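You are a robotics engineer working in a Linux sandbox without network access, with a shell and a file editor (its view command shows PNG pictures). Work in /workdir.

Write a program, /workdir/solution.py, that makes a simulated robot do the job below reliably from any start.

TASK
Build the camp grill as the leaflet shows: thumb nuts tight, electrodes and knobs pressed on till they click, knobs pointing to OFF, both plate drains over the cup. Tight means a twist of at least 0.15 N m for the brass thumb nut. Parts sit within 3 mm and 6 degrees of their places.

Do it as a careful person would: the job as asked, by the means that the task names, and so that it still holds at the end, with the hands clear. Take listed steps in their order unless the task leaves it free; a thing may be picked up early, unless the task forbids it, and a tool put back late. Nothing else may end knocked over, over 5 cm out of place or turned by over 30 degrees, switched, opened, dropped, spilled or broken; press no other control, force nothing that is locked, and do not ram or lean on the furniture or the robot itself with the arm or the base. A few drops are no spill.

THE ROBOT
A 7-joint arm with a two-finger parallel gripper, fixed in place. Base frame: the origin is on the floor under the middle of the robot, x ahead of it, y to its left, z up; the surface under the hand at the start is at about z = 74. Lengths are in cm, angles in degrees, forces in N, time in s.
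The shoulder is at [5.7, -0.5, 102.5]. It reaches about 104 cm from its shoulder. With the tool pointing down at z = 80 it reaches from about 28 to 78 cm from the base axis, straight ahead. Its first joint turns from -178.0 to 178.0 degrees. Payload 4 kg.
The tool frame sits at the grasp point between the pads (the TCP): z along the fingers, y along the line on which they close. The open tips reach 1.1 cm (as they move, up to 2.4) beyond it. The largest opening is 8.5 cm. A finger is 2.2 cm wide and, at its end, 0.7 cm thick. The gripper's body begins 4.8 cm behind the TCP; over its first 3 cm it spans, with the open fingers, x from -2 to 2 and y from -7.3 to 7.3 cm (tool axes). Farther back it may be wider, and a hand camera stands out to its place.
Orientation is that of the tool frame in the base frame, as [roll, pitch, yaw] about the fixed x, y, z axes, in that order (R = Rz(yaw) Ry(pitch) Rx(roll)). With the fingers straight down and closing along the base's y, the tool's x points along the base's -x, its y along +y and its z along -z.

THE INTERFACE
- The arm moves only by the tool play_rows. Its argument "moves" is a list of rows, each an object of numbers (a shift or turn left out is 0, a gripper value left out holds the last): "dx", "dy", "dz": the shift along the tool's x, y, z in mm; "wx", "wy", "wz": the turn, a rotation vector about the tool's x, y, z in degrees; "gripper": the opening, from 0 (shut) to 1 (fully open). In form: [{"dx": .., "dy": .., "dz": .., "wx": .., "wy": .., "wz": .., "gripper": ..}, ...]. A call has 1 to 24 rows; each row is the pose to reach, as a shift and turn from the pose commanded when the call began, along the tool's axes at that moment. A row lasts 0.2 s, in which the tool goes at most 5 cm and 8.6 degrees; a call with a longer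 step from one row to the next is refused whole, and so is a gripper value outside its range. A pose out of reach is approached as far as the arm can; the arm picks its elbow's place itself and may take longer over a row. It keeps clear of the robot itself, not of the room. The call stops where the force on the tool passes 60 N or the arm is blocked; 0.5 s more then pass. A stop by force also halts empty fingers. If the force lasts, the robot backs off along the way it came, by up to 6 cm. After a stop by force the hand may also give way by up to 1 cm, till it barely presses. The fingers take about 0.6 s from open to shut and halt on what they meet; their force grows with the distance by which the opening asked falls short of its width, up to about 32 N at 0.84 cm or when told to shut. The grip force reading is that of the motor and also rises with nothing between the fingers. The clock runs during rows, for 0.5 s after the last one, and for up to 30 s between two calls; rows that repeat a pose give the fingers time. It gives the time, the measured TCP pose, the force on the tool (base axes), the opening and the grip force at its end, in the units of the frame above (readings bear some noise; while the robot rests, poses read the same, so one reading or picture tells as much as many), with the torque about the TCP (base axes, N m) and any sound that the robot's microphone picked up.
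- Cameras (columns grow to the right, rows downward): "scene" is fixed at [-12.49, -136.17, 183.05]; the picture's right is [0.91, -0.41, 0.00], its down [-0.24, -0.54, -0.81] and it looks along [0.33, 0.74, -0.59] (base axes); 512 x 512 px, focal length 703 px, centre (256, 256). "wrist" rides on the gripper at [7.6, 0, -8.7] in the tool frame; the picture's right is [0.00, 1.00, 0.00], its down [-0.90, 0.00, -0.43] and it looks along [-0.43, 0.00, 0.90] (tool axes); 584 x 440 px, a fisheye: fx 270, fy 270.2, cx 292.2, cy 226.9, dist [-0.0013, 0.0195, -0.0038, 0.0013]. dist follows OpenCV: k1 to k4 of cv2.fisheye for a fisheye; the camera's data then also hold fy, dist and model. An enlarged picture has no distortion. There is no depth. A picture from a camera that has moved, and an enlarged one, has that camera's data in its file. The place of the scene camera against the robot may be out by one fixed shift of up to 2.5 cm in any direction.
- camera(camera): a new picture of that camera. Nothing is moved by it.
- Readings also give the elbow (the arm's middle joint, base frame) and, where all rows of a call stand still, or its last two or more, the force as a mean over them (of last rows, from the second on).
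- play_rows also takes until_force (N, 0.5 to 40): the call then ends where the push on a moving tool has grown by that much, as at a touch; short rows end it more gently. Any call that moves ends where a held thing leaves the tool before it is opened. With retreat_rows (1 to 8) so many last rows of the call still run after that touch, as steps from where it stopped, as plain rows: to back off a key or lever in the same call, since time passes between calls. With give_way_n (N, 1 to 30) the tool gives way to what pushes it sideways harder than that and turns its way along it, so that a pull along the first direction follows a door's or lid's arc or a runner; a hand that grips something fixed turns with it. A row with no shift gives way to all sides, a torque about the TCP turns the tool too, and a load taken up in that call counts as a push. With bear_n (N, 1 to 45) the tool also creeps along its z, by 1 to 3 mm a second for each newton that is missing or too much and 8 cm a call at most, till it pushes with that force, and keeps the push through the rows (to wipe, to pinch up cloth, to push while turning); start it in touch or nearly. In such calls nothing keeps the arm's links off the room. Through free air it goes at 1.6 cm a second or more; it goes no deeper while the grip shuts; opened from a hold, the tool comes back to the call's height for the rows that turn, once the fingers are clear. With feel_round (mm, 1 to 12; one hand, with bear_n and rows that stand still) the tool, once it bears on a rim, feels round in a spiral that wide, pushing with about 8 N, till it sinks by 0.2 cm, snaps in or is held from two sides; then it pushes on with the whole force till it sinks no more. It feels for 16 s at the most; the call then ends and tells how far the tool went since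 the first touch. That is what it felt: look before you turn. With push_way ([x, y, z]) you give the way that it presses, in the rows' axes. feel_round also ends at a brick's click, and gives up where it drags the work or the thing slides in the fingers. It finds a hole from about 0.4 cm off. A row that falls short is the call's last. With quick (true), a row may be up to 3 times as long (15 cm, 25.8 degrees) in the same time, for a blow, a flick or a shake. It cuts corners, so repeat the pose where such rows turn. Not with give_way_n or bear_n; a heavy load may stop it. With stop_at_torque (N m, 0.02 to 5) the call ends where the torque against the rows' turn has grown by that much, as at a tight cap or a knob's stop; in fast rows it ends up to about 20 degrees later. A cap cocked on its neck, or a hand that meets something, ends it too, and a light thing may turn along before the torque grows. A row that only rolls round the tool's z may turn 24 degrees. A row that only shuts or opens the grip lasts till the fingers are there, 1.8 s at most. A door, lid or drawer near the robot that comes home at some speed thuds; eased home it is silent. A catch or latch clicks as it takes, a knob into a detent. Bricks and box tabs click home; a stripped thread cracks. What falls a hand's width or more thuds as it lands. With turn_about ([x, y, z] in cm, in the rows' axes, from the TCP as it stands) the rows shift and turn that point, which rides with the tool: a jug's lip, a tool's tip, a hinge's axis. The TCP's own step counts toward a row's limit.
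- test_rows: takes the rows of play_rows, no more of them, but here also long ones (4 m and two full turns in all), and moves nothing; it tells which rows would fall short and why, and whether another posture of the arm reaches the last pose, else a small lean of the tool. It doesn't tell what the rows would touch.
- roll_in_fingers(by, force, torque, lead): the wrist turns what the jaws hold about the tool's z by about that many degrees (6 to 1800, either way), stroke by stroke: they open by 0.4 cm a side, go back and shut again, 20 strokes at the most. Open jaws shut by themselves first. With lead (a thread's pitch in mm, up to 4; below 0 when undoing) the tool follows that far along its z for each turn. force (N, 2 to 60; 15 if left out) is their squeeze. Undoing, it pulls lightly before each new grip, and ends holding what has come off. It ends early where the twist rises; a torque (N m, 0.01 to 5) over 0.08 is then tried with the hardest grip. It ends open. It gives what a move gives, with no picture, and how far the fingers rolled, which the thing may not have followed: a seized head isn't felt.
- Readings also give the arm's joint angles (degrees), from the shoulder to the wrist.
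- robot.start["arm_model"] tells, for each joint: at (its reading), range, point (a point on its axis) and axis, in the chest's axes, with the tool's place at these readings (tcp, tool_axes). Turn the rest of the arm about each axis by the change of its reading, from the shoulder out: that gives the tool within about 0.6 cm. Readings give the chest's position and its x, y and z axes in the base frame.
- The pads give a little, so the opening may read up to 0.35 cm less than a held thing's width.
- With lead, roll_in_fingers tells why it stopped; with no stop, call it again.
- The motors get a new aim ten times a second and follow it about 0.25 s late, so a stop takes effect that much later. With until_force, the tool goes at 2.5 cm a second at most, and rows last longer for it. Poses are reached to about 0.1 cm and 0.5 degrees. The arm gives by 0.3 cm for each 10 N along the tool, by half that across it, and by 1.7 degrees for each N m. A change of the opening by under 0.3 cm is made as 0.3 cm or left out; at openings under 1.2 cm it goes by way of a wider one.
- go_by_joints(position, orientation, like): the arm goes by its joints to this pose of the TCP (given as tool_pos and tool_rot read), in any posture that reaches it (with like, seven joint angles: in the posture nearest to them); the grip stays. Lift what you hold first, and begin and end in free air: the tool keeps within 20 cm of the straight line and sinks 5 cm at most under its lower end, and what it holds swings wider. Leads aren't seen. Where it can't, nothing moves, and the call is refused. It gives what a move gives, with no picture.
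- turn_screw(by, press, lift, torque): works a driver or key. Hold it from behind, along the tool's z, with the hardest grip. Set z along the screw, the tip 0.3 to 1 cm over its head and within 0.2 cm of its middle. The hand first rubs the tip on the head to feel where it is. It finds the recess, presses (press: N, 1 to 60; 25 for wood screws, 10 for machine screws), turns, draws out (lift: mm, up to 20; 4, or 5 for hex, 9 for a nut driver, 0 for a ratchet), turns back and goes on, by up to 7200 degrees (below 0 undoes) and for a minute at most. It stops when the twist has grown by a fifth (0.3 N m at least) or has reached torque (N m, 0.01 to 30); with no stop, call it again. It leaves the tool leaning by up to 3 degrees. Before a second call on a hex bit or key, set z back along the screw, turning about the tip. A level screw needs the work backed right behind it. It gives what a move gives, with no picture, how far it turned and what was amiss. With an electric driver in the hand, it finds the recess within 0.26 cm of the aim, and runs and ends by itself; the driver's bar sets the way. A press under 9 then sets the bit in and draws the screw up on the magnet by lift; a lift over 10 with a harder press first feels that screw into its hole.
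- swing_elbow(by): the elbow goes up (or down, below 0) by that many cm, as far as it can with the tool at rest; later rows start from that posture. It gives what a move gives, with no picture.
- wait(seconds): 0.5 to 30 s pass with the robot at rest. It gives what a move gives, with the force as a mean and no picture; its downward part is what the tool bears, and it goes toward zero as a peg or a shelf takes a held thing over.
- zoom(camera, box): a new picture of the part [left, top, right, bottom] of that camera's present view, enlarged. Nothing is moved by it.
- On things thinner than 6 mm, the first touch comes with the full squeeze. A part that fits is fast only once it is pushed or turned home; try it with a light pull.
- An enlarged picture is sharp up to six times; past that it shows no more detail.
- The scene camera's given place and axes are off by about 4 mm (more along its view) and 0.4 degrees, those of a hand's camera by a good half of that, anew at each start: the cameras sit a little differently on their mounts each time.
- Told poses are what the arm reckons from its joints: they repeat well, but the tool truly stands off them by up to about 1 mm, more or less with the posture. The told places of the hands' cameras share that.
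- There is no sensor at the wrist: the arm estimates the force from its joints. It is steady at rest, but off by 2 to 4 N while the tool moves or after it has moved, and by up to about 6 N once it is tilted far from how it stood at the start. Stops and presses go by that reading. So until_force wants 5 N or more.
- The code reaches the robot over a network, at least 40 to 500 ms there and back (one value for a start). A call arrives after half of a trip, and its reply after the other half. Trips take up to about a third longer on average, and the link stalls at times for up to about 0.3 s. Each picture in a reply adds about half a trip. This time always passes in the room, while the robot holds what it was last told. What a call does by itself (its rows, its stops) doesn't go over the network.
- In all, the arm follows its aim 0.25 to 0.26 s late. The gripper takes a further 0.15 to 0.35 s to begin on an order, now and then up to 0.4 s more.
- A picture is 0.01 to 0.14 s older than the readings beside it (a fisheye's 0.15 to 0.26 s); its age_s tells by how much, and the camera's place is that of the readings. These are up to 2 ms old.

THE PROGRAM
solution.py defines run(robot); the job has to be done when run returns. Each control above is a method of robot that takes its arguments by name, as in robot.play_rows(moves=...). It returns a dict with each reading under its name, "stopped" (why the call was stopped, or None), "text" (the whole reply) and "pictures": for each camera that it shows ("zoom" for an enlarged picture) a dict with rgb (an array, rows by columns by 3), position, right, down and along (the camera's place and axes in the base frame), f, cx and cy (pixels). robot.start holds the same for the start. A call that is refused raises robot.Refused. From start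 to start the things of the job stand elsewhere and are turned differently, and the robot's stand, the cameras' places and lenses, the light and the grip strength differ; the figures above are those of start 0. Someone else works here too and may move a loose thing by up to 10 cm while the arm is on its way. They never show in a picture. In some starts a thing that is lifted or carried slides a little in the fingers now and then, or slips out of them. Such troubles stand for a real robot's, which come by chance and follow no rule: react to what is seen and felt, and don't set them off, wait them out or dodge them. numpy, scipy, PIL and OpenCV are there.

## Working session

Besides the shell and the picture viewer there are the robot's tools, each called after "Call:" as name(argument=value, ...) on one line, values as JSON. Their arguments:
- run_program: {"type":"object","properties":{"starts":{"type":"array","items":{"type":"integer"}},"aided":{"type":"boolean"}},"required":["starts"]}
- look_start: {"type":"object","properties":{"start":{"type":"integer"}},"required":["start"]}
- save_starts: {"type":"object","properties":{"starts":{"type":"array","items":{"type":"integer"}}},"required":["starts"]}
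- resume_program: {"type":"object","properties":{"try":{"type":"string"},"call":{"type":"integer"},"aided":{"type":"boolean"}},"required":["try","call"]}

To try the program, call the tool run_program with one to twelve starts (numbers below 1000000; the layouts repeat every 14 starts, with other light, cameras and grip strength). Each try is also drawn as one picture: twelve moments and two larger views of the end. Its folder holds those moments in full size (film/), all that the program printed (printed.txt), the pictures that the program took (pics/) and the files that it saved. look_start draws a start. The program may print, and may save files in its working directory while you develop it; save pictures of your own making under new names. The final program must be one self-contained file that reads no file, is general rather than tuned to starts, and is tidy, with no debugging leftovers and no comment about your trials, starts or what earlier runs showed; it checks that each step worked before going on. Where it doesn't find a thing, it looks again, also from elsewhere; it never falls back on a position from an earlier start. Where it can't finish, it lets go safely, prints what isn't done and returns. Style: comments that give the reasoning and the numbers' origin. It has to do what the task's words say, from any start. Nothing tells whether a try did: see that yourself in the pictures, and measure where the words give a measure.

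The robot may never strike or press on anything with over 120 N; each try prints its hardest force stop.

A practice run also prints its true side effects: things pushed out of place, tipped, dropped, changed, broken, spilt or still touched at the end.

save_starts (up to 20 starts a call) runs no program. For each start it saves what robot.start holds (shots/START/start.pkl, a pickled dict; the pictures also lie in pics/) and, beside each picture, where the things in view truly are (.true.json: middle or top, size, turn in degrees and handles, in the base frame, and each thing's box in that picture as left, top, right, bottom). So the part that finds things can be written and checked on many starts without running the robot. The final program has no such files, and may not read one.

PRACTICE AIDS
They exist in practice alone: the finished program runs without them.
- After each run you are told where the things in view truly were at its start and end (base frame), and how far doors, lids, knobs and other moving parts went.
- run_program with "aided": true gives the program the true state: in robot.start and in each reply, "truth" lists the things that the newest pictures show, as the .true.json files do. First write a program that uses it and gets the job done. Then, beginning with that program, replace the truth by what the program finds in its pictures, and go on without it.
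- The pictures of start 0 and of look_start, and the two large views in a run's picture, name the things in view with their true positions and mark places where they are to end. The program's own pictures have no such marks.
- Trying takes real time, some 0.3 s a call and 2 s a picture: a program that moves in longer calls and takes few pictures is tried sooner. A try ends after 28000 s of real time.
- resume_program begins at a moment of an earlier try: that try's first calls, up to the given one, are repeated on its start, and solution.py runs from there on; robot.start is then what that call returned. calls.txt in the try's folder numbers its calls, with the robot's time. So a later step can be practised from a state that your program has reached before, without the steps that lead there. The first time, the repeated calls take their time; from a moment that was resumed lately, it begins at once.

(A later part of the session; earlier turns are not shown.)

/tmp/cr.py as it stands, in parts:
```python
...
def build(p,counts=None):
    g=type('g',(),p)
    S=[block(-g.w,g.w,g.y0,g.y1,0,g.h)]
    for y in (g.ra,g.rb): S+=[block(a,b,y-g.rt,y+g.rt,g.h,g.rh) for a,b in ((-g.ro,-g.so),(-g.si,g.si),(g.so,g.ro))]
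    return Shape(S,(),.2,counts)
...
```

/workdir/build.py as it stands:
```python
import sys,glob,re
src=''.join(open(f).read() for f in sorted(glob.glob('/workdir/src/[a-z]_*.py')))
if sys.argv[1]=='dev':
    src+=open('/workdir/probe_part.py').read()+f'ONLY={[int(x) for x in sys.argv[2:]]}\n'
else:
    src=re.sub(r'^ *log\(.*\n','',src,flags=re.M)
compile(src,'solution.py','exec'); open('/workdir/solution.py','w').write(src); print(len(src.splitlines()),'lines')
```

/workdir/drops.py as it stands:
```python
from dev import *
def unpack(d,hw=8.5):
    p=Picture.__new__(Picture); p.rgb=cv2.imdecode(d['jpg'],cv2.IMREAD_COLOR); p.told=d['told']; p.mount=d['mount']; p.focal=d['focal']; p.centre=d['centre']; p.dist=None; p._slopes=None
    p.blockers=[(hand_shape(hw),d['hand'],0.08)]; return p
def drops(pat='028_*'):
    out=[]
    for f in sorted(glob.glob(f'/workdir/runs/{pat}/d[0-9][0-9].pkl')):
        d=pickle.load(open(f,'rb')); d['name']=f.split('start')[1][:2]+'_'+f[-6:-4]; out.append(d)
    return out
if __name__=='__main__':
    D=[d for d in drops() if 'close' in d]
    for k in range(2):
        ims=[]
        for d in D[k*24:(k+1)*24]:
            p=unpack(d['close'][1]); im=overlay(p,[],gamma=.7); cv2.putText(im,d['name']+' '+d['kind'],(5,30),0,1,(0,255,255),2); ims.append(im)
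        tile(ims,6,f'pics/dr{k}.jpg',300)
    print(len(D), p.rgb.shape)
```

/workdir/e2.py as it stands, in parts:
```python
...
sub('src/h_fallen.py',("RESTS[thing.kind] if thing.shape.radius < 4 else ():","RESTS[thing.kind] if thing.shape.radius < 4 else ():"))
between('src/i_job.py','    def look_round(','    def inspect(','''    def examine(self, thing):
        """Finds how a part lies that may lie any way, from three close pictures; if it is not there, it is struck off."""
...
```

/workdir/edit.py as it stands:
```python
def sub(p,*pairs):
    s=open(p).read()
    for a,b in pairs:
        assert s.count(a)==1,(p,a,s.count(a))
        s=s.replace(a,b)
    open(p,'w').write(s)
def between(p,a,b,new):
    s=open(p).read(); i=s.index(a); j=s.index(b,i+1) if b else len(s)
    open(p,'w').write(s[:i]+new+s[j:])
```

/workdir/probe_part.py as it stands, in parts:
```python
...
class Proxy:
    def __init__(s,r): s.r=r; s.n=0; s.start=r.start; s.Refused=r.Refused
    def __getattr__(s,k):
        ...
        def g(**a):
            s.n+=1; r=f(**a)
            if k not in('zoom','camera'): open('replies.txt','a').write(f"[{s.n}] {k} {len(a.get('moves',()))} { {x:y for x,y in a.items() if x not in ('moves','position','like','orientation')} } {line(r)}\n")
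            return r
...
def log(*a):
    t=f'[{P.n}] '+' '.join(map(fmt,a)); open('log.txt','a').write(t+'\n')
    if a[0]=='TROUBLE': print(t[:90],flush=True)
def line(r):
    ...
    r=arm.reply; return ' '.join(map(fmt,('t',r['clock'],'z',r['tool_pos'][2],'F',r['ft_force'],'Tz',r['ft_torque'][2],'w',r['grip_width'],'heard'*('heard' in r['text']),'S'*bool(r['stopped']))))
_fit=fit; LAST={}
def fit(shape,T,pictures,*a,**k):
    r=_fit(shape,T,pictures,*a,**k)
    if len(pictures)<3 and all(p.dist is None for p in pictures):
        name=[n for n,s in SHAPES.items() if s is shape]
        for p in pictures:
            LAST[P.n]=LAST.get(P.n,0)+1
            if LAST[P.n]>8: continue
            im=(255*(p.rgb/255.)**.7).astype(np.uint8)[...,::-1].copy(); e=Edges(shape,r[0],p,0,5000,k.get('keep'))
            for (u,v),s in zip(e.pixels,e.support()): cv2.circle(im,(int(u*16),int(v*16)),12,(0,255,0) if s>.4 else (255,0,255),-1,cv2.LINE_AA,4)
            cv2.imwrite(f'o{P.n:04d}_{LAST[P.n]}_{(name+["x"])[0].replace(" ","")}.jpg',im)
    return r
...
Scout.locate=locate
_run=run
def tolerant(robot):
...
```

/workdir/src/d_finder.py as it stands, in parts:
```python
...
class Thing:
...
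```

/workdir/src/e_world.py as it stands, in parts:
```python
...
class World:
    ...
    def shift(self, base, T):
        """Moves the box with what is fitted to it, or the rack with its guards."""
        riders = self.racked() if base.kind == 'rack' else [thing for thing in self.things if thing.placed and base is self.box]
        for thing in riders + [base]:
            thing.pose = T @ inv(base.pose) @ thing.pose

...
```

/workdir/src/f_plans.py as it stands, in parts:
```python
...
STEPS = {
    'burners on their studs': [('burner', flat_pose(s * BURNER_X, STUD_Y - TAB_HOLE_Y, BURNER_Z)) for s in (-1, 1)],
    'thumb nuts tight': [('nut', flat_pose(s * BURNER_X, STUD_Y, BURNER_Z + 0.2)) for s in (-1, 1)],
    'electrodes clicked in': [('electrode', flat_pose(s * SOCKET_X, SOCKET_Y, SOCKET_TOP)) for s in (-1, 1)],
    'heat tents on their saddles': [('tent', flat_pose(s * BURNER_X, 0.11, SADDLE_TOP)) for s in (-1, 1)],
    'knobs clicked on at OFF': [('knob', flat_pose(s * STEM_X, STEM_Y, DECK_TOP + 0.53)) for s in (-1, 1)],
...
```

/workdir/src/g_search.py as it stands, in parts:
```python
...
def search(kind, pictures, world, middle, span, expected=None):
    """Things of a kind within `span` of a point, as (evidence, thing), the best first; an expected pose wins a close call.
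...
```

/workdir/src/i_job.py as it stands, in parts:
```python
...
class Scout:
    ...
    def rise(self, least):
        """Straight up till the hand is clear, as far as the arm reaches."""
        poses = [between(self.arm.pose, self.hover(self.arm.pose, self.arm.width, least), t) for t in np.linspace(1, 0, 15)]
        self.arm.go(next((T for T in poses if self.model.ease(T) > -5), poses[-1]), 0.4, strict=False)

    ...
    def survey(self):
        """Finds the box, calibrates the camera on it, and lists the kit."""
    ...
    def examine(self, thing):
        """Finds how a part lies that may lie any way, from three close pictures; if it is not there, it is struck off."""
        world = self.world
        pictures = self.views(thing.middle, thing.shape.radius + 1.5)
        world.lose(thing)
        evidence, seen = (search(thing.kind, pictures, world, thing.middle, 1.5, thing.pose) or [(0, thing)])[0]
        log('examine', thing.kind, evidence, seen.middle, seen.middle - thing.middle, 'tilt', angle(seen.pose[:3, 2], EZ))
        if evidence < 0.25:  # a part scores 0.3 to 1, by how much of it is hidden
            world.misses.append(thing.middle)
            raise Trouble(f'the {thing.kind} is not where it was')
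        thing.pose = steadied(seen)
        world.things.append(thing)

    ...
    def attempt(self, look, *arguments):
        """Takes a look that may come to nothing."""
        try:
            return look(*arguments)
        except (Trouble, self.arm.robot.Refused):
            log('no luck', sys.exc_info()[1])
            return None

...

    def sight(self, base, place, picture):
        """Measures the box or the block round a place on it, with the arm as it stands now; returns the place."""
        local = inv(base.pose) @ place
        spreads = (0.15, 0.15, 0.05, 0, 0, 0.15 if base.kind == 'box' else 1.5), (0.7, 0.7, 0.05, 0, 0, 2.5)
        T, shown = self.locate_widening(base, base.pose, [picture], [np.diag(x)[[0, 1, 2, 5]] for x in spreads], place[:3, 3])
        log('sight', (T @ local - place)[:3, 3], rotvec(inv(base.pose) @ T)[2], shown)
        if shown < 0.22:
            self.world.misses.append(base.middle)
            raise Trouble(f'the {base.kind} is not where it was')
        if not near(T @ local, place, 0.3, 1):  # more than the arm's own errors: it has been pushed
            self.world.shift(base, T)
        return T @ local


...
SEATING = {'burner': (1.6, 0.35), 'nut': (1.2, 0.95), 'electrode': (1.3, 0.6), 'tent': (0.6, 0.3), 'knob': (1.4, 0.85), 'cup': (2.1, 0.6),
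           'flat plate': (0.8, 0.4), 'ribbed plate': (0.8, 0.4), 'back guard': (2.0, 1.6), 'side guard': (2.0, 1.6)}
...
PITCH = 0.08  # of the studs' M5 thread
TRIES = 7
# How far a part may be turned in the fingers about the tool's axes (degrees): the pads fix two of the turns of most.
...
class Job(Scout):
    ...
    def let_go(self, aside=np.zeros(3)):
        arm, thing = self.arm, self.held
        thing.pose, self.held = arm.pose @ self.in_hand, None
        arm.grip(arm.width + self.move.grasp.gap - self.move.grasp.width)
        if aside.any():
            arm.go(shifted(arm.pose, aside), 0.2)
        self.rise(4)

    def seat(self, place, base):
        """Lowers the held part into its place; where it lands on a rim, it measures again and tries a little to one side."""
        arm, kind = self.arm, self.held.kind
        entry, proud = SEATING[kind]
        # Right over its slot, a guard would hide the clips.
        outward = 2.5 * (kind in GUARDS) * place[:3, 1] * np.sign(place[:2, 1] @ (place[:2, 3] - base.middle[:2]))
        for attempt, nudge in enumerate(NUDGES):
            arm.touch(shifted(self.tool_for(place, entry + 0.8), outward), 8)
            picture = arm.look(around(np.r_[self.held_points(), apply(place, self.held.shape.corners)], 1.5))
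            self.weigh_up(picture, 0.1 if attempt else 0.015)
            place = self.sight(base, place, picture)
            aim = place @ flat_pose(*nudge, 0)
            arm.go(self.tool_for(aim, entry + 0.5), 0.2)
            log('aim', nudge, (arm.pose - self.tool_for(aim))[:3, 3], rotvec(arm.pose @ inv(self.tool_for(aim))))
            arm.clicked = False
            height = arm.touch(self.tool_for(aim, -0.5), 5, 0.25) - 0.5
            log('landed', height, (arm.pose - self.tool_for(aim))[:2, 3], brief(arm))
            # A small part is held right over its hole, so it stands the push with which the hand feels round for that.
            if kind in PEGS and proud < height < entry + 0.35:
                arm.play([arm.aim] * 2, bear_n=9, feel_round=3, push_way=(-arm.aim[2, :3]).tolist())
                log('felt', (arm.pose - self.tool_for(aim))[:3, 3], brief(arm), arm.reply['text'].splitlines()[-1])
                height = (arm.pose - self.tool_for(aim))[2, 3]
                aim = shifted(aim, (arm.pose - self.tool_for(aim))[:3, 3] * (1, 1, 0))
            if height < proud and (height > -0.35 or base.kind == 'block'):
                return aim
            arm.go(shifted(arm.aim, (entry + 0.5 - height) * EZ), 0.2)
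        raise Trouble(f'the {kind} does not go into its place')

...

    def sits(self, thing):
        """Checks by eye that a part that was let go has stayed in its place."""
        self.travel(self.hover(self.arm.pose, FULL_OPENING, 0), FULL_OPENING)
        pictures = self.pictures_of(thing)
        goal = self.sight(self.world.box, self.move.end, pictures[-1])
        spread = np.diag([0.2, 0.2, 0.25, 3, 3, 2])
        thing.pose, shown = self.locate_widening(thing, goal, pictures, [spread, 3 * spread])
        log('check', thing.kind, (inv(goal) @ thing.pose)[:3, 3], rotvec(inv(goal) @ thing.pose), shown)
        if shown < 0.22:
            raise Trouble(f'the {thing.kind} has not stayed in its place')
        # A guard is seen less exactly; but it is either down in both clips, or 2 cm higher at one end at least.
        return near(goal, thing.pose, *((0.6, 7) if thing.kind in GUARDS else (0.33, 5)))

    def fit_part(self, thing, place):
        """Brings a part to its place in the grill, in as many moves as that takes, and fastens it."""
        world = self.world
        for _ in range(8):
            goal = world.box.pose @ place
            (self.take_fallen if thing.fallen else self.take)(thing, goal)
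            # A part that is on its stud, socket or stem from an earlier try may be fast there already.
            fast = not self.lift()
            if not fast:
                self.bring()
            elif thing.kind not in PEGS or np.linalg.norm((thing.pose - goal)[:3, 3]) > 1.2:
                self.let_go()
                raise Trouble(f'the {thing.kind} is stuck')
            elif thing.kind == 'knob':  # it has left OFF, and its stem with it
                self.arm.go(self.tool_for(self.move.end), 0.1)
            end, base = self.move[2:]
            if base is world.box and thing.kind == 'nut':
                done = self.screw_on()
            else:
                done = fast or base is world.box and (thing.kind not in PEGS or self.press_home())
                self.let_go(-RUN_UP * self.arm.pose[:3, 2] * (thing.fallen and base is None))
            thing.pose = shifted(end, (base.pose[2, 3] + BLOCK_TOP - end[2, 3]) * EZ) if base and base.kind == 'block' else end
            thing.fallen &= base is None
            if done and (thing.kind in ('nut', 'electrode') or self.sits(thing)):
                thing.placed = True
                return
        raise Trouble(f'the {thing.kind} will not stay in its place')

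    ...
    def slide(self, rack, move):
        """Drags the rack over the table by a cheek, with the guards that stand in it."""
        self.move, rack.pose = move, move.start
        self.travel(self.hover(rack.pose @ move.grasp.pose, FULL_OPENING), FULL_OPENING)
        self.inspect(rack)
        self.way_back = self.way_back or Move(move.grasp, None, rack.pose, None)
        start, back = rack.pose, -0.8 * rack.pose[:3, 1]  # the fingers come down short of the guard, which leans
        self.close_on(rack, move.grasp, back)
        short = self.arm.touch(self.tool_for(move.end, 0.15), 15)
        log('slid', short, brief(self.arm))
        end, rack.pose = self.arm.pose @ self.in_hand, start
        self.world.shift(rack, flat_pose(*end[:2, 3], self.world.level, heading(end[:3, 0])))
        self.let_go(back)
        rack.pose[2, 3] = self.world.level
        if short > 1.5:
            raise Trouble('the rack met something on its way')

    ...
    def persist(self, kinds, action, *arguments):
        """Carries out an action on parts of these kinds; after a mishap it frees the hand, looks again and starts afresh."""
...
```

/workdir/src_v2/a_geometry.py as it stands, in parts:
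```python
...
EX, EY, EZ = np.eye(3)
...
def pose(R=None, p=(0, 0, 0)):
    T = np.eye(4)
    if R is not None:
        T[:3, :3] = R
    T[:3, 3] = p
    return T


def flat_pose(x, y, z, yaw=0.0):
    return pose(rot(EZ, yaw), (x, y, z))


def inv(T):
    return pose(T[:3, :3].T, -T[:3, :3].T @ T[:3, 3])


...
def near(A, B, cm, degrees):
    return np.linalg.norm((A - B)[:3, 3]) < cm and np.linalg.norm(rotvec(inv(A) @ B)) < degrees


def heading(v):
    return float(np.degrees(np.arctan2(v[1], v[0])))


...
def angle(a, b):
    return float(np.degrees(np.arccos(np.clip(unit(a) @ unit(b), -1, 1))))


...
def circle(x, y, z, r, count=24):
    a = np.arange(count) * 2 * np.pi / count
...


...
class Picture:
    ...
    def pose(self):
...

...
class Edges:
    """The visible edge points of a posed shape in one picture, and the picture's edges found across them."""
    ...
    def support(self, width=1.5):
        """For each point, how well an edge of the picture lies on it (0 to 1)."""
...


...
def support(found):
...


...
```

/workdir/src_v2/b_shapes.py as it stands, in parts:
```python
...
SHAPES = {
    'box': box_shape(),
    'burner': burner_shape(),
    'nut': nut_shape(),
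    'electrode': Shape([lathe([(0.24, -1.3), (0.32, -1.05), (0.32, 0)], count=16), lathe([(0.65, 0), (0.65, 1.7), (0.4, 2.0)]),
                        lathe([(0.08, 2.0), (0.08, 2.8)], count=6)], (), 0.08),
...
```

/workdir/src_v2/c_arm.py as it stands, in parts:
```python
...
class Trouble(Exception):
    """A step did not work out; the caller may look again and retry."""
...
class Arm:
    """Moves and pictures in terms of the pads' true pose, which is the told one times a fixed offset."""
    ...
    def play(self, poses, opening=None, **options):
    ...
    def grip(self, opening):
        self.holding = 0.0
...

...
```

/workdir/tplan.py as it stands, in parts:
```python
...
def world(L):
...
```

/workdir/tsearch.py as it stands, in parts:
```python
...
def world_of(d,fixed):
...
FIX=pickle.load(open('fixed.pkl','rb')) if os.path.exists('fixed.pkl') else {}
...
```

```bash
cd /workdir && cat > e3.py <<'E'
from edit import *
sub('src/i_job.py',
('''    def sight(self, base, place, picture):
        """Measures the box or the block round a place on it, with the arm as it stands now; returns the place."""
        local = inv(base.pose) @ place
''','''    def sight(self, base, local, picture):
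        """Measures the box or the block round a place on it, with the arm as it stands now; returns where that place is."""
        place = base.pose @ local
'''),
('''        entry, proud = SEATING[kind]
''','''        (entry, proud), local = SEATING[kind], inv(base.pose) @ place
'''),
("place = self.sight(base, place, picture)","place = self.sight(base, local, picture)"),
("def sits(self, thing):","def sits(self, thing, local):"),
("self.sight(self.world.box, self.move.end, pictures[-1])","self.sight(self.world.box, local, pictures[-1])"),
("""            # A part that is on its stud, socket""","""            local = inv(world.box.pose) @ self.move.end
            # A part that is on its stud, socket"""),
("self.sits(thing))","self.sits(thing, local))"),
("""        end, rack.pose = self.arm.pose @ self.in_hand, start
        self.world.shift(rack, flat_pose(*end[:2, 3], self.world.level, heading(end[:3, 0])))
        self.let_go(back)
        rack.pose[2, 3] = self.world.level
""","""        self.let_go(back)
        end, rack.pose = rack.pose, start
        self.world.shift(rack, flat_pose(*end[:2, 3], self.world.level, heading(end[:3, 0])))
"""),
("TRIES = 7","TRIES = 10"))
E
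PYTHONPATH=. python3 e3.py && cat > t2.py <<'E'
from tsearch import *
rng=np.random.default_rng(int(sys.argv[1])); K=['nut','knob','electrode','burner','tent','cup','side guard','flat plate']
for d in drops()[int(sys.argv[1])::2]:
    if 'close' not in d or d['name'] not in FIX: continue
    w=world_of(d,list(FIX.values())); pics=[unpack(p) for p in d['close']]; kind=d['kind']; T=FIX[d['name']][2]
    f=search(kind,pics,w,d['true']+[.4,-.3,0],1.5,T); th=Thing(kind,T)
    out=f"{d['name']} {kind[:6]} {f[0][0]:.2f} {'' if near(f[0][1].pose,T,.3,10) else 'OTHER t%.0f/%.0f d%.1f'%(angle(f[0][1].pose[:3,2],EZ),angle(T[:3,2],EZ),np.linalg.norm(f[0][1].middle-th.middle))} |"
    w.things.append(th)
    for k in [kind]+list(rng.choice(K[:3] if th.shape.radius<4 else K,2,replace=False)):
        f=search(k,[unpack(p) for p in d['close']],w,d['true']+[.4,-.3,0],1.5); out+=f' {k[:4]} {f[0][0] if f else 0:.2f}'
    print(out,flush=True)
E
(timeout 570 python3 t2.py 0 > o1.txt 2>&1 & timeout 570 python3 t2.py 1 > o2.txt 2>&1; wait); sort o1.txt o2.txt
```

```text
14_02 burner 1.06  | burn 0.02 cup -0.01 flat -0.04
14_03 burner 0.39 OTHER t81/83 d0.4 | burn 0.00 burn 0.00 tent -0.00
14_04 knob 0.42  | knob -0.06 elec -0.09 nut 0.00
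14_05 knob 0.44  | knob 0.03 nut 0.27 knob 0.03
14_08 cup 0.67  | cup -0.12 elec -0.01 nut -0.11
14_11 side g 0.77  | side 0.01 flat -0.04 cup -0.17
14_12 side g 0.95  | side 0.12 cup -0.05 flat 0.05
14_13 flat p 0.79  | flat -0.04 side -0.01 elec 0.00
16_00 nut 0.66  | nut 0.00 knob 0.00 elec 0.00
16_02 burner 1.41  | burn 0.06 side 0.19 knob 0.00
16_03 burner 1.08  | burn -0.05 cup -0.10 flat -0.03
16_05 knob 0.37  | knob -0.09 elec -0.09 knob -0.09
16_06 tent 0.57  | tent -0.02 elec 0.00 cup -0.03
16_08 cup 0.65  | cup -0.01 nut 0.00 elec -0.06
16_10 side g 1.06  | side 0.11 flat 0.04 cup -0.14
16_11 side g 0.89  | side 0.03 cup -0.11 side 0.03
16_12 flat p 1.17  | flat -0.01 elec 0.00 side 0.03
19_00 nut 0.71  | nut -0.01 nut -0.01 knob 0.00
19_01 nut 0.44  | nut -0.01 nut -0.01 elec -0.03
19_02 burner 0.42  | burn 0.08 nut 0.00 cup -0.05
19_03 burner 1.68  | burn 0.02 knob 0.06 cup -0.01
19_05 knob 1.37  | knob -0.02 nut 0.07 knob -0.02
19_06 tent 1.01  | tent -0.07 side -0.08 nut 0.00
19_07 tent 0.32  | tent -0.06 burn -0.12 nut -0.18
19_08 cup 1.14  | cup -0.11 elec -0.17 nut -0.12
19_09 electr 0.95  | elec -0.11 knob -0.07 nut 0.01
19_10 electr 1.10  | elec 0.09 knob -0.04 nut -0.00
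19_11 side g 0.87  | side -0.09 knob -0.12 nut 0.00
19_12 side g 1.06  | side 0.28 flat -0.00 nut 0.00
19_13 flat p 1.08  | flat -0.04 elec 0.00 nut 0.00
21_00 nut 0.38  | nut -0.14 knob -0.03 elec -0.01
21_01 nut 0.58  | nut -0.21 nut -0.21 elec -0.07
21_02 burner 1.47  | burn 0.00 knob -0.04 tent -0.03
21_03 burner 0.93  | burn -0.01 flat -0.02 cup -0.05
21_04 knob 1.03  | knob -0.01 nut -0.02 knob -0.01
21_06 tent 0.34  | tent -0.09 flat -0.00 cup -0.07
21_07 tent 0.95  | tent -0.11 cup 0.00 elec 0.00
21_09 electr 0.71  | elec -0.08 knob -0.03 elec -0.08
21_11 side g 0.87  | side 0.01 side 0.01 elec 0.00
21_12 side g 0.64  | side 0.27 cup -0.06 flat 0.03
21_13 flat p 1.42  | flat 0.01 knob 0.00 elec 0.00
```

```bash
cd /workdir && cat > e4.py <<'E'
from edit import *
sub('src/i_job.py',("if evidence < 0.25:  # a part scores 0.3 to 1, by how much of it is hidden","if evidence < 0.2:  # a part scores 0.3 or more, even half hidden, and clutter about 0.1"))
between('probe_part.py','_run=run',None,'''import sys,os,re
START=int(re.findall(r'start(\\d+)',os.getcwd())[-1]); RNG=np.random.default_rng(START); ARMED=[False]
_search=search
def search(kind,pictures,world,middle,span,*a):
    t0=time.process_time(); f=_search(kind,pictures,world,middle,span,*a); ims=[]
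    for p in pictures:
        im=(255*(p.rgb/255.)**.7).astype(np.uint8)[...,::-1].copy()
        if f:
            e=Edges(SHAPES[kind],f[0][1].pose,p,0,5000)
            for (u,v),s in zip(e.pixels,e.support()): cv2.circle(im,(int(u*16),int(v*16)),12,(0,255,0) if s>.4 else (255,0,255),-1,cv2.LINE_AA,4)
        ims.append(cv2.resize(im,None,fx=440/im.shape[0],fy=440/im.shape[0]))
    im=np.concatenate(ims,1); cv2.putText(im,f"{P.n} {kind} {f[0][0] if f else 0:.2f}",(5,25),0,.8,(0,255,255),2); cv2.imwrite(f's{P.n:04d}_{"wide" if span>2 else "close"}.jpg',im)
    pickle.dump((P.n,kind,middle,span,a,[(t.kind,t.pose,t.placed) for t in world.things],world.level,world.wood,world.table,world.bare,world.plain,
        [dict(jpg=cv2.imencode('.jpg',p.rgb,[1,97])[1],told=p.told,mount=p.mount,focal=p.focal,centre=p.centre,hand=p.blockers[0][1]) for p in pictures],[(s,t.pose) for s,t in f],P.truth),open('searches.pkl','ab'))
    tr=[(np.round(t['centre'],1),t.get('tilt')) for t in P.truth if kind.split()[0] in t['name'] and np.linalg.norm(np.subtract(t['centre'],middle)[:2])<span+8]
    log('  truth',tr,'cpu',time.process_time()-t0)
    return f
_follow=Arm.follow
def follow(self,path,speed=1.0,opening=None,strict=True):
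    if ARMED[0] and speed==0.5 and self.holding:
        ARMED[0]=False; k=int(RNG.integers(1,len(path)-1)); _follow(self,path[:k+1],speed)
        w=self.width; self.holding=0.0; b=path[min(k+3,len(path)-1)]; a=self.aim
        self.play([between(a,b,t) for t in (.25,.5,.75,1)],w+0.8); self.grip(0)
        log('DROP',k,len(path),self.pose[:3,3]); raise Trouble('practice drop')
    _follow(self,path,speed,opening,strict)
Arm.follow=follow
_run=run
def tolerant(robot,chance):
    job=Job(robot); job.survey()
    for step,places in STEPS.items():
        places=list(places)
        while places:
            ARMED[0]=RNG.random()<chance; log('==',step,len(places))
            try: job.persist(dict(places),job.fill_one,places)
            except (Trouble,robot.Refused) as e:
                print('GAVE UP',step,e); log('GAVE UP',step,str(e)); job.attempt(job.free_hand); break
            except Exception:
                traceback.print_exc(); log('CRASH',traceback.format_exc()); job.attempt(job.free_hand); break
    if job.way_back: job.persist((),job.return_rack)
    job.rise(12)
def run(robot):
    global P,TRIES
    P=Proxy(robot); t0=time.time(); only,chance=CFG.get(START,CFG.get('*',((),0)))
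    for i,k in list(enumerate(STEPS)):
        if only and str(i+2) not in only: del STEPS[k]
    if only: TRIES=6
    try: tolerant(P,chance) if only else _run(P)
    except Exception: traceback.print_exc()
    print('calls',P.n,'real',round(time.time()-t0),'cpu',round(time.process_time()))
''')
sub('probe_part.py',("s.Refused=r.Refused","s.Refused=r.Refused; s.truth=[]"),("s.n+=1; r=f(**a)\n","s.n+=1; r=f(**a); s.truth=r.get('truth') or s.truth\n"),
("if a[0]=='TROUBLE': print(t[:90],flush=True)","if a[0]=='TROUBLE' and 'practice' not in t: print(t[:80],flush=True)"),
("if len(pictures)<3 and all","if len(pictures)<3 and not INSIDE and all"),("_fit=fit; LAST={}","_fit=fit; LAST={}; INSIDE=[]"))
sub('build.py',("f'ONLY={[int(x) for x in sys.argv[2:]]}\\n'","f'CFG={sys.argv[2] if sys.argv[2:] else {}}\\n'"))
E
PYTHONPATH=. python3 e4.py && python3 build.py dev "{14:('2345',1),16:('6789',1)}"
```

```text
2483 lines
```

Call:
run_program(starts=[14,16], aided=true)

```text
start 14: the program ran to its end; ended at 1702 s after 738 calls; force stops 0; side effects: none; picture: runs/029_start14/film.png
truly, at the start (base frame, cm): green fire box middle [43.0, 5.0, 77.7], turned -90.0 degrees; burner tube middle [26.4, 6.8, 74.9], turned -11.0 degrees; heat tent middle [33.0, -16.9, 75.1], turned -78.0 degrees; flat cooking plate middle [55.4, 33.3, 75.3], turned -84.0 degrees; burner tube middle [38.5, 33.6, 75.5], turned -176.0 degrees; heat tent middle [42.9, -46.3, 75.1], turned -10.0 degrees; ribbed cooking plate middle [66.3, -34.7, 75.3], turned 45.0 degrees; side wind guard middle [49.2, 55.3, 78.6], turned -17.0 degrees; side wind guard middle [48.2, 51.9, 78.6], turned -17.0 degrees; back wind guard middle [47.2, 48.6, 78.6], turned -17.0 degrees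; drip cup middle [30.3, 54.8, 75.8], turned 116.0 degrees; brass thumb nut middle [34.9, -24.5, 75.0], turned 135.0 degrees; spark electrode middle [45.1, -15.0, 74.6], turned -176.0 degrees; grey gas knob middle [28.0, -28.6, 75.4], turned -50.0 degrees; brass thumb nut middle [61.9, 4.7, 75.0], turned -63.0 degrees; spark electrode middle [59.9, -10.3, 74.6], turned -27.0 degrees
truly, at the end (base frame, cm): green fire box middle [43.1, 5.0, 77.7], turned -90.0 degrees; burner tube middle [26.4, 6.8, 74.9], turned -11.0 degrees; heat tent middle [42.9, -2.7, 79.5], turned -90.0 degrees; flat cooking plate middle [55.4, 33.3, 75.3], turned -84.0 degrees; burner tube middle [44.5, 19.3, 77.0], turned 90.0 degrees; heat tent middle [42.9, 12.7, 79.5], turned 90.0 degrees; ribbed cooking plate middle [66.3, -34.7, 75.3], turned 45.0 degrees; side wind guard middle [49.2, 55.3, 78.6], turned -17.0 degrees; side wind guard middle [48.2, 51.9, 78.6], turned -17.0 degrees; back wind guard middle [47.2, 48.6, 78.6], turned -17.0 degrees; drip cup middle [30.3, 54.8, 75.8], turned 116.0 degrees; brass thumb nut middle [50.5, -2.7, 79.2], turned -150.0 degrees; grey gas knob middle [28.0, -28.6, 75.4], turned -50.0 degrees; brass thumb nut middle [50.5, 12.7, 79.2], turned -31.0 degrees; spark electrode middle [61.5, -7.3, 74.7], turned -164.0 degrees; grey gas knob middle [43.2, -20.2, 75.4], turned -144.0 degrees
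[63] TROUBLE the fingers missed the burner t 172.30 z 79.26 F (3.60 1.00 0.50) T
[111] TROUBLE the hand cannot get at the burner t 297.90 z 84.10 F (0.30 -0.40 -
[159] TROUBLE the hand cannot get at the burner t 413.10 z 84.11 F (1.50 -0.30 -
[208] TROUBLE the hand cannot get at the burner t 531.40 z 84.12 F (0.40 1.70 -1
[258] TROUBLE the hand cannot get at the burner t 652.90 z 84.09 F (0.50 -0.10 -
GAVE UP burners on their studs the hand cannot get at the burner
[562] TROUBLE the fingers missed the electrode t 1310.10 z 84.82 F (1.80 1.20 0.
[574] TROUBLE the fingers missed the electrode t 1338.20 z 84.89 F (2.90 0.20 1.
[586] TROUBLE the fingers missed the electrode t 1366.50 z 84.94 F (2.30 0.80 -0
[598] TROUBLE the fingers missed the electrode t 1394.20 z 85.33 F (2.30 0.40 -1
[610] TROUBLE the fingers missed the electrode t 1422.50 z 85.04 F (0.90 1.00 -0
GAVE UP electrodes clicked in the fingers missed the electrode
calls 738 real 1750 cpu 314

start 16: the program ran to its end; ended at 1723 s after 1000 calls; force stops 0; side effects: none; picture: runs/029_start16/film.png
truly, at the start (base frame, cm): green fire box middle [48.1, 9.2, 77.7], turned -87.0 degrees; burner tube middle [32.4, 37.8, 75.5], turned 172.0 degrees; heat tent middle [33.8, -17.6, 75.1], turned -120.0 degrees; flat cooking plate middle [53.7, 36.7, 75.3], turned -93.0 degrees; burner tube middle [37.4, 37.1, 75.5], turned 172.0 degrees; heat tent middle [36.6, -30.8, 75.1], turned -179.0 degrees; ribbed cooking plate middle [52.7, -20.1, 75.3], turned -94.0 degrees; side wind guard middle [47.5, 57.6, 78.6], turned 25.0 degrees; side wind guard middle [49.0, 54.5, 78.6], turned 25.0 degrees; back wind guard middle [50.5, 51.3, 78.6], turned 25.0 degrees; drip cup middle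 [34.0, 62.1, 75.8], turned 105.0 degrees; brass thumb nut middle [74.5, -16.5, 75.0], turned -91.0 degrees; spark electrode middle [77.7, -11.1, 74.6], turned 10.0 degrees; grey gas knob middle [56.5, -35.8, 75.4], turned -132.0 degrees; brass thumb nut middle [66.0, -38.3, 75.0], turned -32.0 degrees; spark electrode middle [29.4, -33.1, 74.6], turned 81.0 degrees
truly, at the end (base frame, cm): green fire box middle [48.1, 9.2, 77.7], turned -87.0 degrees; burner tube middle [32.4, 37.8, 75.5], turned 172.0 degrees; heat tent middle [33.8, -17.6, 75.1], turned -120.0 degrees; flat cooking plate middle [49.4, 17.0, 82.1], turned -87.0 degrees; burner tube middle [37.4, 37.1, 75.5], turned 172.0 degrees; heat tent middle [36.6, -30.8, 75.1], turned -179.0 degrees; ribbed cooking plate middle [50.3, 1.6, 82.1], turned -87.0 degrees; side wind guard middle [47.5, 57.5, 78.6], turned 26.0 degrees; side wind guard middle [49.0, 54.4, 78.6], turned 26.0 degrees; back wind guard middle [50.8, 50.5, 78.6], turned 26.0 degrees; drip cup middle [39.1, 8.7, 79.2], turned 94.0 degrees; brass thumb nut middle [74.5, -16.5, 75.0], turned -91.0 degrees; spark electrode middle [77.7, -11.1, 74.6], turned 10.0 degrees; brass thumb nut middle [66.0, -38.3, 75.0], turned -32.0 degrees; spark electrode middle [29.4, -33.1, 74.6], turned 81.0 degrees; grey gas knob middle [43.2, -45.5, 75.4], turned 10.0 degrees
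[80] TROUBLE the knob is not where it was t 198.10 z 86.35 F (-0.10 0.10 -0.80) 
[138] TROUBLE the hand cannot get at the knob t 326.10 z 86.03 F (0.80 -0.70 -2.
[163] TROUBLE the fingers met something on their way to the knob t 375.60 z 79.7
[213] TROUBLE the hand cannot get at the knob t 476.10 z 86.07 F (0.50 0.30 -1.4
[259] TROUBLE the hand cannot get at the knob t 564.10 z 85.90 F (1.20 -0.10 -1.
GAVE UP knobs clicked on at OFF the hand cannot get at the knob
[539] TROUBLE the back guard does not go into its place t 1042.10 z 88.82 F (1.8
[650] TROUBLE the back guard does not go into its place t 1205.20 z 88.83 F (2.2
[761] TROUBLE the back guard does not go into its place t 1369.00 z 88.89 F (1.3
[874] TROUBLE the back guard does not go into its place t 1534.10 z 88.70 F (6.1
[987] TROUBLE the back guard does not go into its place t 1699.20 z 88.90 F (5.9
GAVE UP wind guards in their clips the back guard does not go into its place
calls 1000 real 2154 cpu 304
```

```bash
cd /workdir; cut -c1-170 runs/029_start14/log.txt | grep -v -E "found|stroke|probe" | head -150
```

```text
[27] mount (-0.15 0.10 0.11) (0.08 0.23 -0.11) pads (0.08 0.03 0.18) 0.72 box (42.86 5.00 73.79) -89.94
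[28] == burners on their studs 2
[28] take burner (0) (46.73 47.47 77.05 -0.94 1.31 -132.55) -> (18.60 39.85 79.59 0.00 0.00 -18.54)
[30] fits (0.67 0.39) (1 1)
[30] inspect burner (-0.00 -0.00 0.01) (1.38 3.05 -0.26) 0.67
[30] cradle (((40.97 35.43) 0.13) ((35.91 35.08) 0.51))
[32] down -0.06 (0.04 -0.01 -0.06)
[33] width 1.79 22.60
[38] DROP 16 25 (43.13 16.93 85.56)
[38] TROUBLE practice drop t 107.50 z 85.74 F (-0.40 1.60 -0.90) Tz -0.12 w 0.00  
[46]   truth (((26.40 6.80 74.90) 0) ((44.20 18.20 77.00) 169)) cpu 10.64
[46] wide burner (43.95 16.66) 0.61 (44.21 18.19 76.69)
[46] wide burner (43.95 16.66) 0.52 (44.23 18.26 76.53)
[46] wide burner (43.95 16.66) 0.49 (44.22 18.18 76.69)
[46] wide burner (43.95 16.66) 0.49 (44.21 18.18 76.71)
[46] wide burner (43.95 16.66) 0.49 (44.22 18.18 76.68)
[46] wide burner (43.95 16.66) 0.37 (44.21 18.20 76.71)
[46] wide burner (43.95 16.66) 0.36 (43.95 18.11 76.76)
[46] wide burner (43.95 16.66) 0.32 (43.97 18.11 76.73)
[46] wide burner (43.95 16.66) 0.25 (43.94 18.20 76.67)
[46] wide burner (43.95 16.66) 0.22 (44.17 17.96 76.38)
[52]   truth (((44.20 18.20 77.00) 169)) cpu 4.79
[52] examine burner 0.77 (44.23 18.16 76.77) (0.02 -0.03 0.07) tilt 178.89
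[58]   truth (((44.20 18.20 77.00) 169)) cpu 4.84
[58] examine burner 0.88 (44.21 18.15 76.83) (-0.02 -0.01 0.06) tilt 171.38
[58] take fallen burner Pinch 1.80 (24.15 40.95 79.10 28.96 -12.10 -22.68) -> (-59.01 45.76 77.39 0.00 0.00 -0.99) tilt 140.00
[62] down -0.00 (-0.01 -0.01 -0.01)
[63] width 0.00 18.50
[63] TROUBLE the fingers missed the burner t 172.30 z 79.26 F (3.60 1.00 0.50) Tz 0.41 w 0.00  
[71]   truth (((44.20 19.20 77.00) 177)) cpu 4.56
[71] examine burner 0.63 (44.24 19.14 76.88) (0.03 0.99 0.05) tilt 173.91
[71] shove (25.70 40.85 80.17 0.00 0.00 60.90) (2.17 -1.25 0.00)
[76] shoved 0.01 t 205.60 z 79.86 F (0.80 0.70 -0.30) Tz 0.00 w 0.00  
[83]   truth (((44.30 19.30 77.00) 137)) cpu 4.29
[83] examine burner 0.54 (44.37 19.29 76.83) (-2.02 1.39 -0.05) tilt 138.08
[83] shove (24.96 42.33 80.15 0.00 0.00 61.74) (-0.00 -2.50 0.00)
[87] shoved 0.01 t 236.00 z 80.11 F (-0.10 -0.30 -0.50) Tz 0.25 w 0.00  
[94]   truth (((44.30 19.30 77.00) 137)) cpu 3.97
[94] examine burner 0.58 (44.38 19.25 76.84) (0.01 2.45 0.01) tilt 136.38
[94] shove (25.76 41.02 80.15 0.00 0.00 60.89) (2.17 -1.25 0.00)
[98] shoved -0.03 t 264.30 z 80.14 F (2.50 0.30 -0.90) Tz 0.24 w 0.00  
[105]   truth (((44.30 19.30 77.00) 137)) cpu 4.04
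[105] examine burner 0.51 (44.36 19.28 76.77) (-2.21 1.29 -0.06) tilt 137.91
[105] shove (24.95 42.31 80.09 0.00 0.00 61.74) (1.25 -2.17 0.00)
[110] shoved 0.36 t 295.70 z 80.10 F (-5.50 4.00 -0.20) Tz 0.15 w 0.00  
[111] TROUBLE the hand cannot get at the burner t 297.90 z 84.10 F (0.30 -0.40 -1.00) Tz -0.09 w 0.00  
[119]   truth (((44.30 19.30 77.00) 137)) cpu 3.08
[119] examine burner 0.57 (44.41 19.26 76.80) (-1.02 1.83 0.03) tilt 136.68
[119] shove (24.90 42.35 80.12 0.00 0.00 61.74) (1.25 -2.17 0.00)
[124] shoved 0.34 t 328.60 z 80.06 F (-4.90 3.20 -0.50) Tz 0.42 w 0.00  
[131]   truth (((44.30 19.30 77.00) 137)) cpu 3.09
[131] examine burner 0.51 (44.41 19.27 76.82) (-1.08 1.88 0.02) tilt 137.80
[131] shove (24.92 42.35 80.13 0.00 0.00 61.74) (1.25 -2.17 0.00)
[136] shoved 0.39 t 356.40 z 80.09 F (-6.00 2.80 0.20) Tz 0.20 w 0.00  
[143]   truth (((44.40 19.30 77.00) 137)) cpu 3.32
[143] examine burner 0.54 (44.40 19.27 76.87) (-1.07 1.83 0.05) tilt 135.45
[143] shove (24.92 42.34 80.18 0.00 0.00 61.74) (1.25 -2.17 0.00)
[147] shoved 0.40 t 383.90 z 80.11 F (-5.90 4.20 1.60) Tz 0.21 w 0.00  
[154]   truth (((44.40 19.30 77.00) 137)) cpu 3.47
[154] examine burner 0.52 (44.44 19.27 76.79) (-1.01 1.83 -0.08) tilt 137.87
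[154] shove (24.90 42.39 80.10 0.00 0.00 61.74) (1.25 -2.17 0.00)
[158] shoved 0.38 t 410.80 z 80.13 F (-5.20 3.70 1.10) Tz 0.08 w 0.00  
[159] TROUBLE the hand cannot get at the burner t 413.10 z 84.11 F (1.50 -0.30 -2.30) Tz 0.13 w 0.00  
[167]   truth (((44.40 19.30 77.00) 137)) cpu 3.47
[167] examine burner 0.53 (44.45 19.26 76.83) (-1.06 1.83 0.04) tilt 136.91
[167] shove (24.89 42.38 80.15 0.00 0.00 61.74) (1.25 -2.17 0.00)
[173] shoved 0.47 t 446.00 z 80.15 F (-5.90 4.90 1.50) Tz 0.24 w 0.00  
[180]   truth (((44.40 19.30 77.00) 137)) cpu 3.47
[180] examine burner 0.52 (44.45 19.25 76.84) (-1.01 1.75 0.02) tilt 137.03
[180] shove (24.87 42.38 80.17 0.00 0.00 61.74) (1.25 -2.17 0.00)
[185] shoved 0.43 t 474.70 z 80.13 F (-5.70 4.50 0.50) Tz 0.04 w 0.00  
[192]   truth (((44.40 19.30 77.00) 137)) cpu 3.34
[192] examine burner 0.56 (44.46 19.27 76.82) (-1.03 1.81 -0.02) tilt 137.10
[192] shove (24.89 42.40 80.14 0.00 0.00 61.74) (-2.17 -1.25 0.00)
[196] shoved -0.01 t 502.70 z 80.13 F (0.10 0.60 -1.00) Tz -0.08 w 0.00  
[203]   truth (((44.40 19.30 77.00) 137)) cpu 3.14
[203] examine burner 0.56 (44.49 19.26 76.80) (2.21 1.25 -0.03) tilt 138.29
[203] shove (24.86 42.42 80.11 0.00 0.00 61.74) (-0.00 -2.50 0.00)
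[207] shoved -0.00 t 529.10 z 80.12 F (1.10 -0.30 0.30) Tz 0.12 w 0.00  
[208] TROUBLE the hand cannot get at the burner t 531.40 z 84.12 F (0.40 1.70 -1.70) Tz 0.00 w 0.00  
[216]   truth (((44.40 19.30 77.00) 137)) cpu 3.20
[216] examine burner 0.55 (44.48 19.24 76.84) (-0.01 2.49 0.05) tilt 137.49
[216] shove (24.84 42.40 80.17 0.00 0.00 61.74) (-0.00 -2.50 0.00)
[220] shoved -0.01 t 562.50 z 80.10 F (1.00 0.10 -0.30) Tz 0.24 w 0.00  
[227]   truth (((44.40 19.30 77.00) 137)) cpu 2.85
[227] examine burner 0.56 (44.48 19.25 76.83) (-0.00 2.52 -0.01) tilt 138.01
[227] shove (24.86 42.41 80.15 0.00 0.00 61.74) (1.25 -2.17 0.00)
[234] shoved 0.39 t 595.50 z 80.08 F (-6.00 2.50 1.70) Tz 0.33 w 0.00  
[241]   truth (((44.50 19.30 77.00) 137)) cpu 3.19
[241] examine burner 0.55 (44.52 19.25 76.84) (-1.01 1.83 0.01) tilt 136.43
[241] shove (24.84 42.45 80.17 0.00 0.00 61.73) (1.25 -2.17 0.00)
[246] shoved 0.78 t 623.70 z 80.14 F (1.20 0.60 0.50) Tz 0.30 w 0.00  S
[253]   truth (((44.50 19.30 77.00) 137)) cpu 3.20
[253] examine burner 0.58 (44.53 19.26 76.82) (-0.85 1.50 -0.03) tilt 139.07
[253] shove (24.84 42.46 80.13 0.00 0.00 61.73) (-0.00 -2.50 0.00)
[257] shoved 0.04 t 650.40 z 80.12 F (2.30 0.30 0.90) Tz 0.21 w 0.00  
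[258] TROUBLE the hand cannot get at the burner t 652.90 z 84.09 F (0.50 -0.10 -0.20) Tz 0.27 w 0.00  
[258] GAVE UP burners on their studs the hand cannot get at the burner
[260] == thumb nuts tight 2
[260] take nut (0) (-40.13 38.01 77.18 0.00 0.00 -0.09) -> (15.92 46.35 81.38 0.00 0.00 14.14)
[263] fits (0.44) (1)
[263] inspect nut (-0.06 0.06 0.00) (0.00 0.00 -5.17) 0.44
[265] down -0.11 (-0.05 0.02 -0.11)
[266] width 2.08 22.40
[271] DROP 13 36 (45.22 -12.74 86.35)
[271] TROUBLE practice drop t 679.50 z 86.53 F (1.20 -1.10 -1.40) Tz 0.21 w 0.00  
[279]   truth (((38.70 -16.40 75.00) 180)) cpu 3.68
[279] wide nut (45.27 -12.75) 0.62 (38.81 -16.50 74.90)
[279] wide nut (45.27 -12.75) 0.62 (38.82 -16.50 74.99)
[279] wide nut (45.27 -12.75) 0.62 (38.83 -16.55 74.99)
[279] wide nut (45.27 -12.75) 0.61 (38.82 -16.50 74.91)
[279] wide nut (45.27 -12.75) 0.60 (38.88 -16.47 75.05)
[279] wide nut (45.27 -12.75) 0.59 (38.88 -16.47 75.04)
[279] wide nut (45.27 -12.75) 0.58 (38.91 -16.52 74.94)
[279] wide nut (45.27 -12.75) 0.58 (38.96 -16.45 75.02)
[279] wide nut (45.27 -12.75) 0.46 (38.81 -16.54 74.88)
[279] wide nut (45.27 -12.75) 0.46 (38.81 -16.54 74.88)
[285]   truth (((38.70 -16.40 75.00) 180)) cpu 3.35
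[285] examine nut 0.86 (38.78 -16.45 74.91) (-0.03 0.05 0.01) tilt 179.17
[291]   truth (((38.70 -16.40 75.00) 180)) cpu 3.94
[291] examine nut 0.80 (38.81 -16.45 74.87) (0.02 -0.01 -0.04) tilt 179.15
[291] take fallen nut Pinch 2.27 (-25.76 38.24 76.64 -12.57 35.33 19.58) -> (-66.88 59.92 76.66 -52.12 -6.28 -83.12) tilt 90.00
[294] down 0.02 (0.06 0.02 -0.03)
[295] width 2.08 22.90
[303] in hand (-0.21 -0.07 -0.05) (0.72 -0.04 2.45) 0.46 0.00
[315]   truth (((28.10 -56.40 75.00) 90)) cpu 2.59
[315] examine nut 0.56 (28.18 -56.43 74.87) (0.18 -0.43 -0.14) tilt 89.41
[315] take fallen nut Pinch 2.27 (-70.06 61.03 76.56 36.18 10.17 -78.60) -> (-65.36 56.27 76.44 -52.27 -4.90 -84.64) tilt 0.00
[318] down -0.09 (0.11 0.02 -0.04)
[319] width 2.41 22.60
[326] in hand (-0.25 -0.08 0.00) (0.58 -0.23 -3.58) 0.36 0.00
[338]   truth (((28.00 -52.00 75.00) 0)) cpu 2.63
[338] examine nut 0.59 (28.09 -52.04 74.87) (0.09 -0.04 0.10) tilt 1.23
[338] take fallen nut Grasp 2.15 (-66.99 56.53 77.28 0.00 0.00 5.89) -> (-3.44 44.67 81.38 0.00 0.00 -26.49) tilt 0.00
[341] down -0.05 (-0.06 0.02 -0.05)
[342] width 2.08 22.90
[349] in hand (0.04 -0.07 0.00) (0.20 -0.43 0.88) 0.46 0.00
[349] sight (0.03 -0.02 0.06) -0.07 0.51
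[350] aim (0 0) (0.04 -0.04 1.65) (-0.21 -0.19 -0.28)
[352] landed 0.69 (0.02 -0.03) t 839.30 z 82.26 F (1.00 -0.70 0.20) Tz 0.18 w 2.08  S
[413] tight 2172.00
[415] == thumb nuts tight 1
[415] take nut (0) (4.80 56.18 77.18 0.00 0.00 -11.93) -> (15.92 46.35 81.38 0.00 0.00 14.14)
[418] fits (0.48) (1)
[418] inspect nut (-0.07 -0.07 0.00) (0.00 0.00 4.00) 0.48
[420] down -0.02 (-0.03 0.03 -0.02)
[421] width 2.08 22.80
[426] DROP 5 15 (57.17 8.60 85.60)
[426] TROUBLE practice drop t 1019.20 z 85.78 F (0.30 0.50 0.30) Tz 0.10 w 0.00  
[435]   truth (((50.50 -2.70 79.20) 0) ((60.40 6.00 75.00) 0)) cpu 3.66
```

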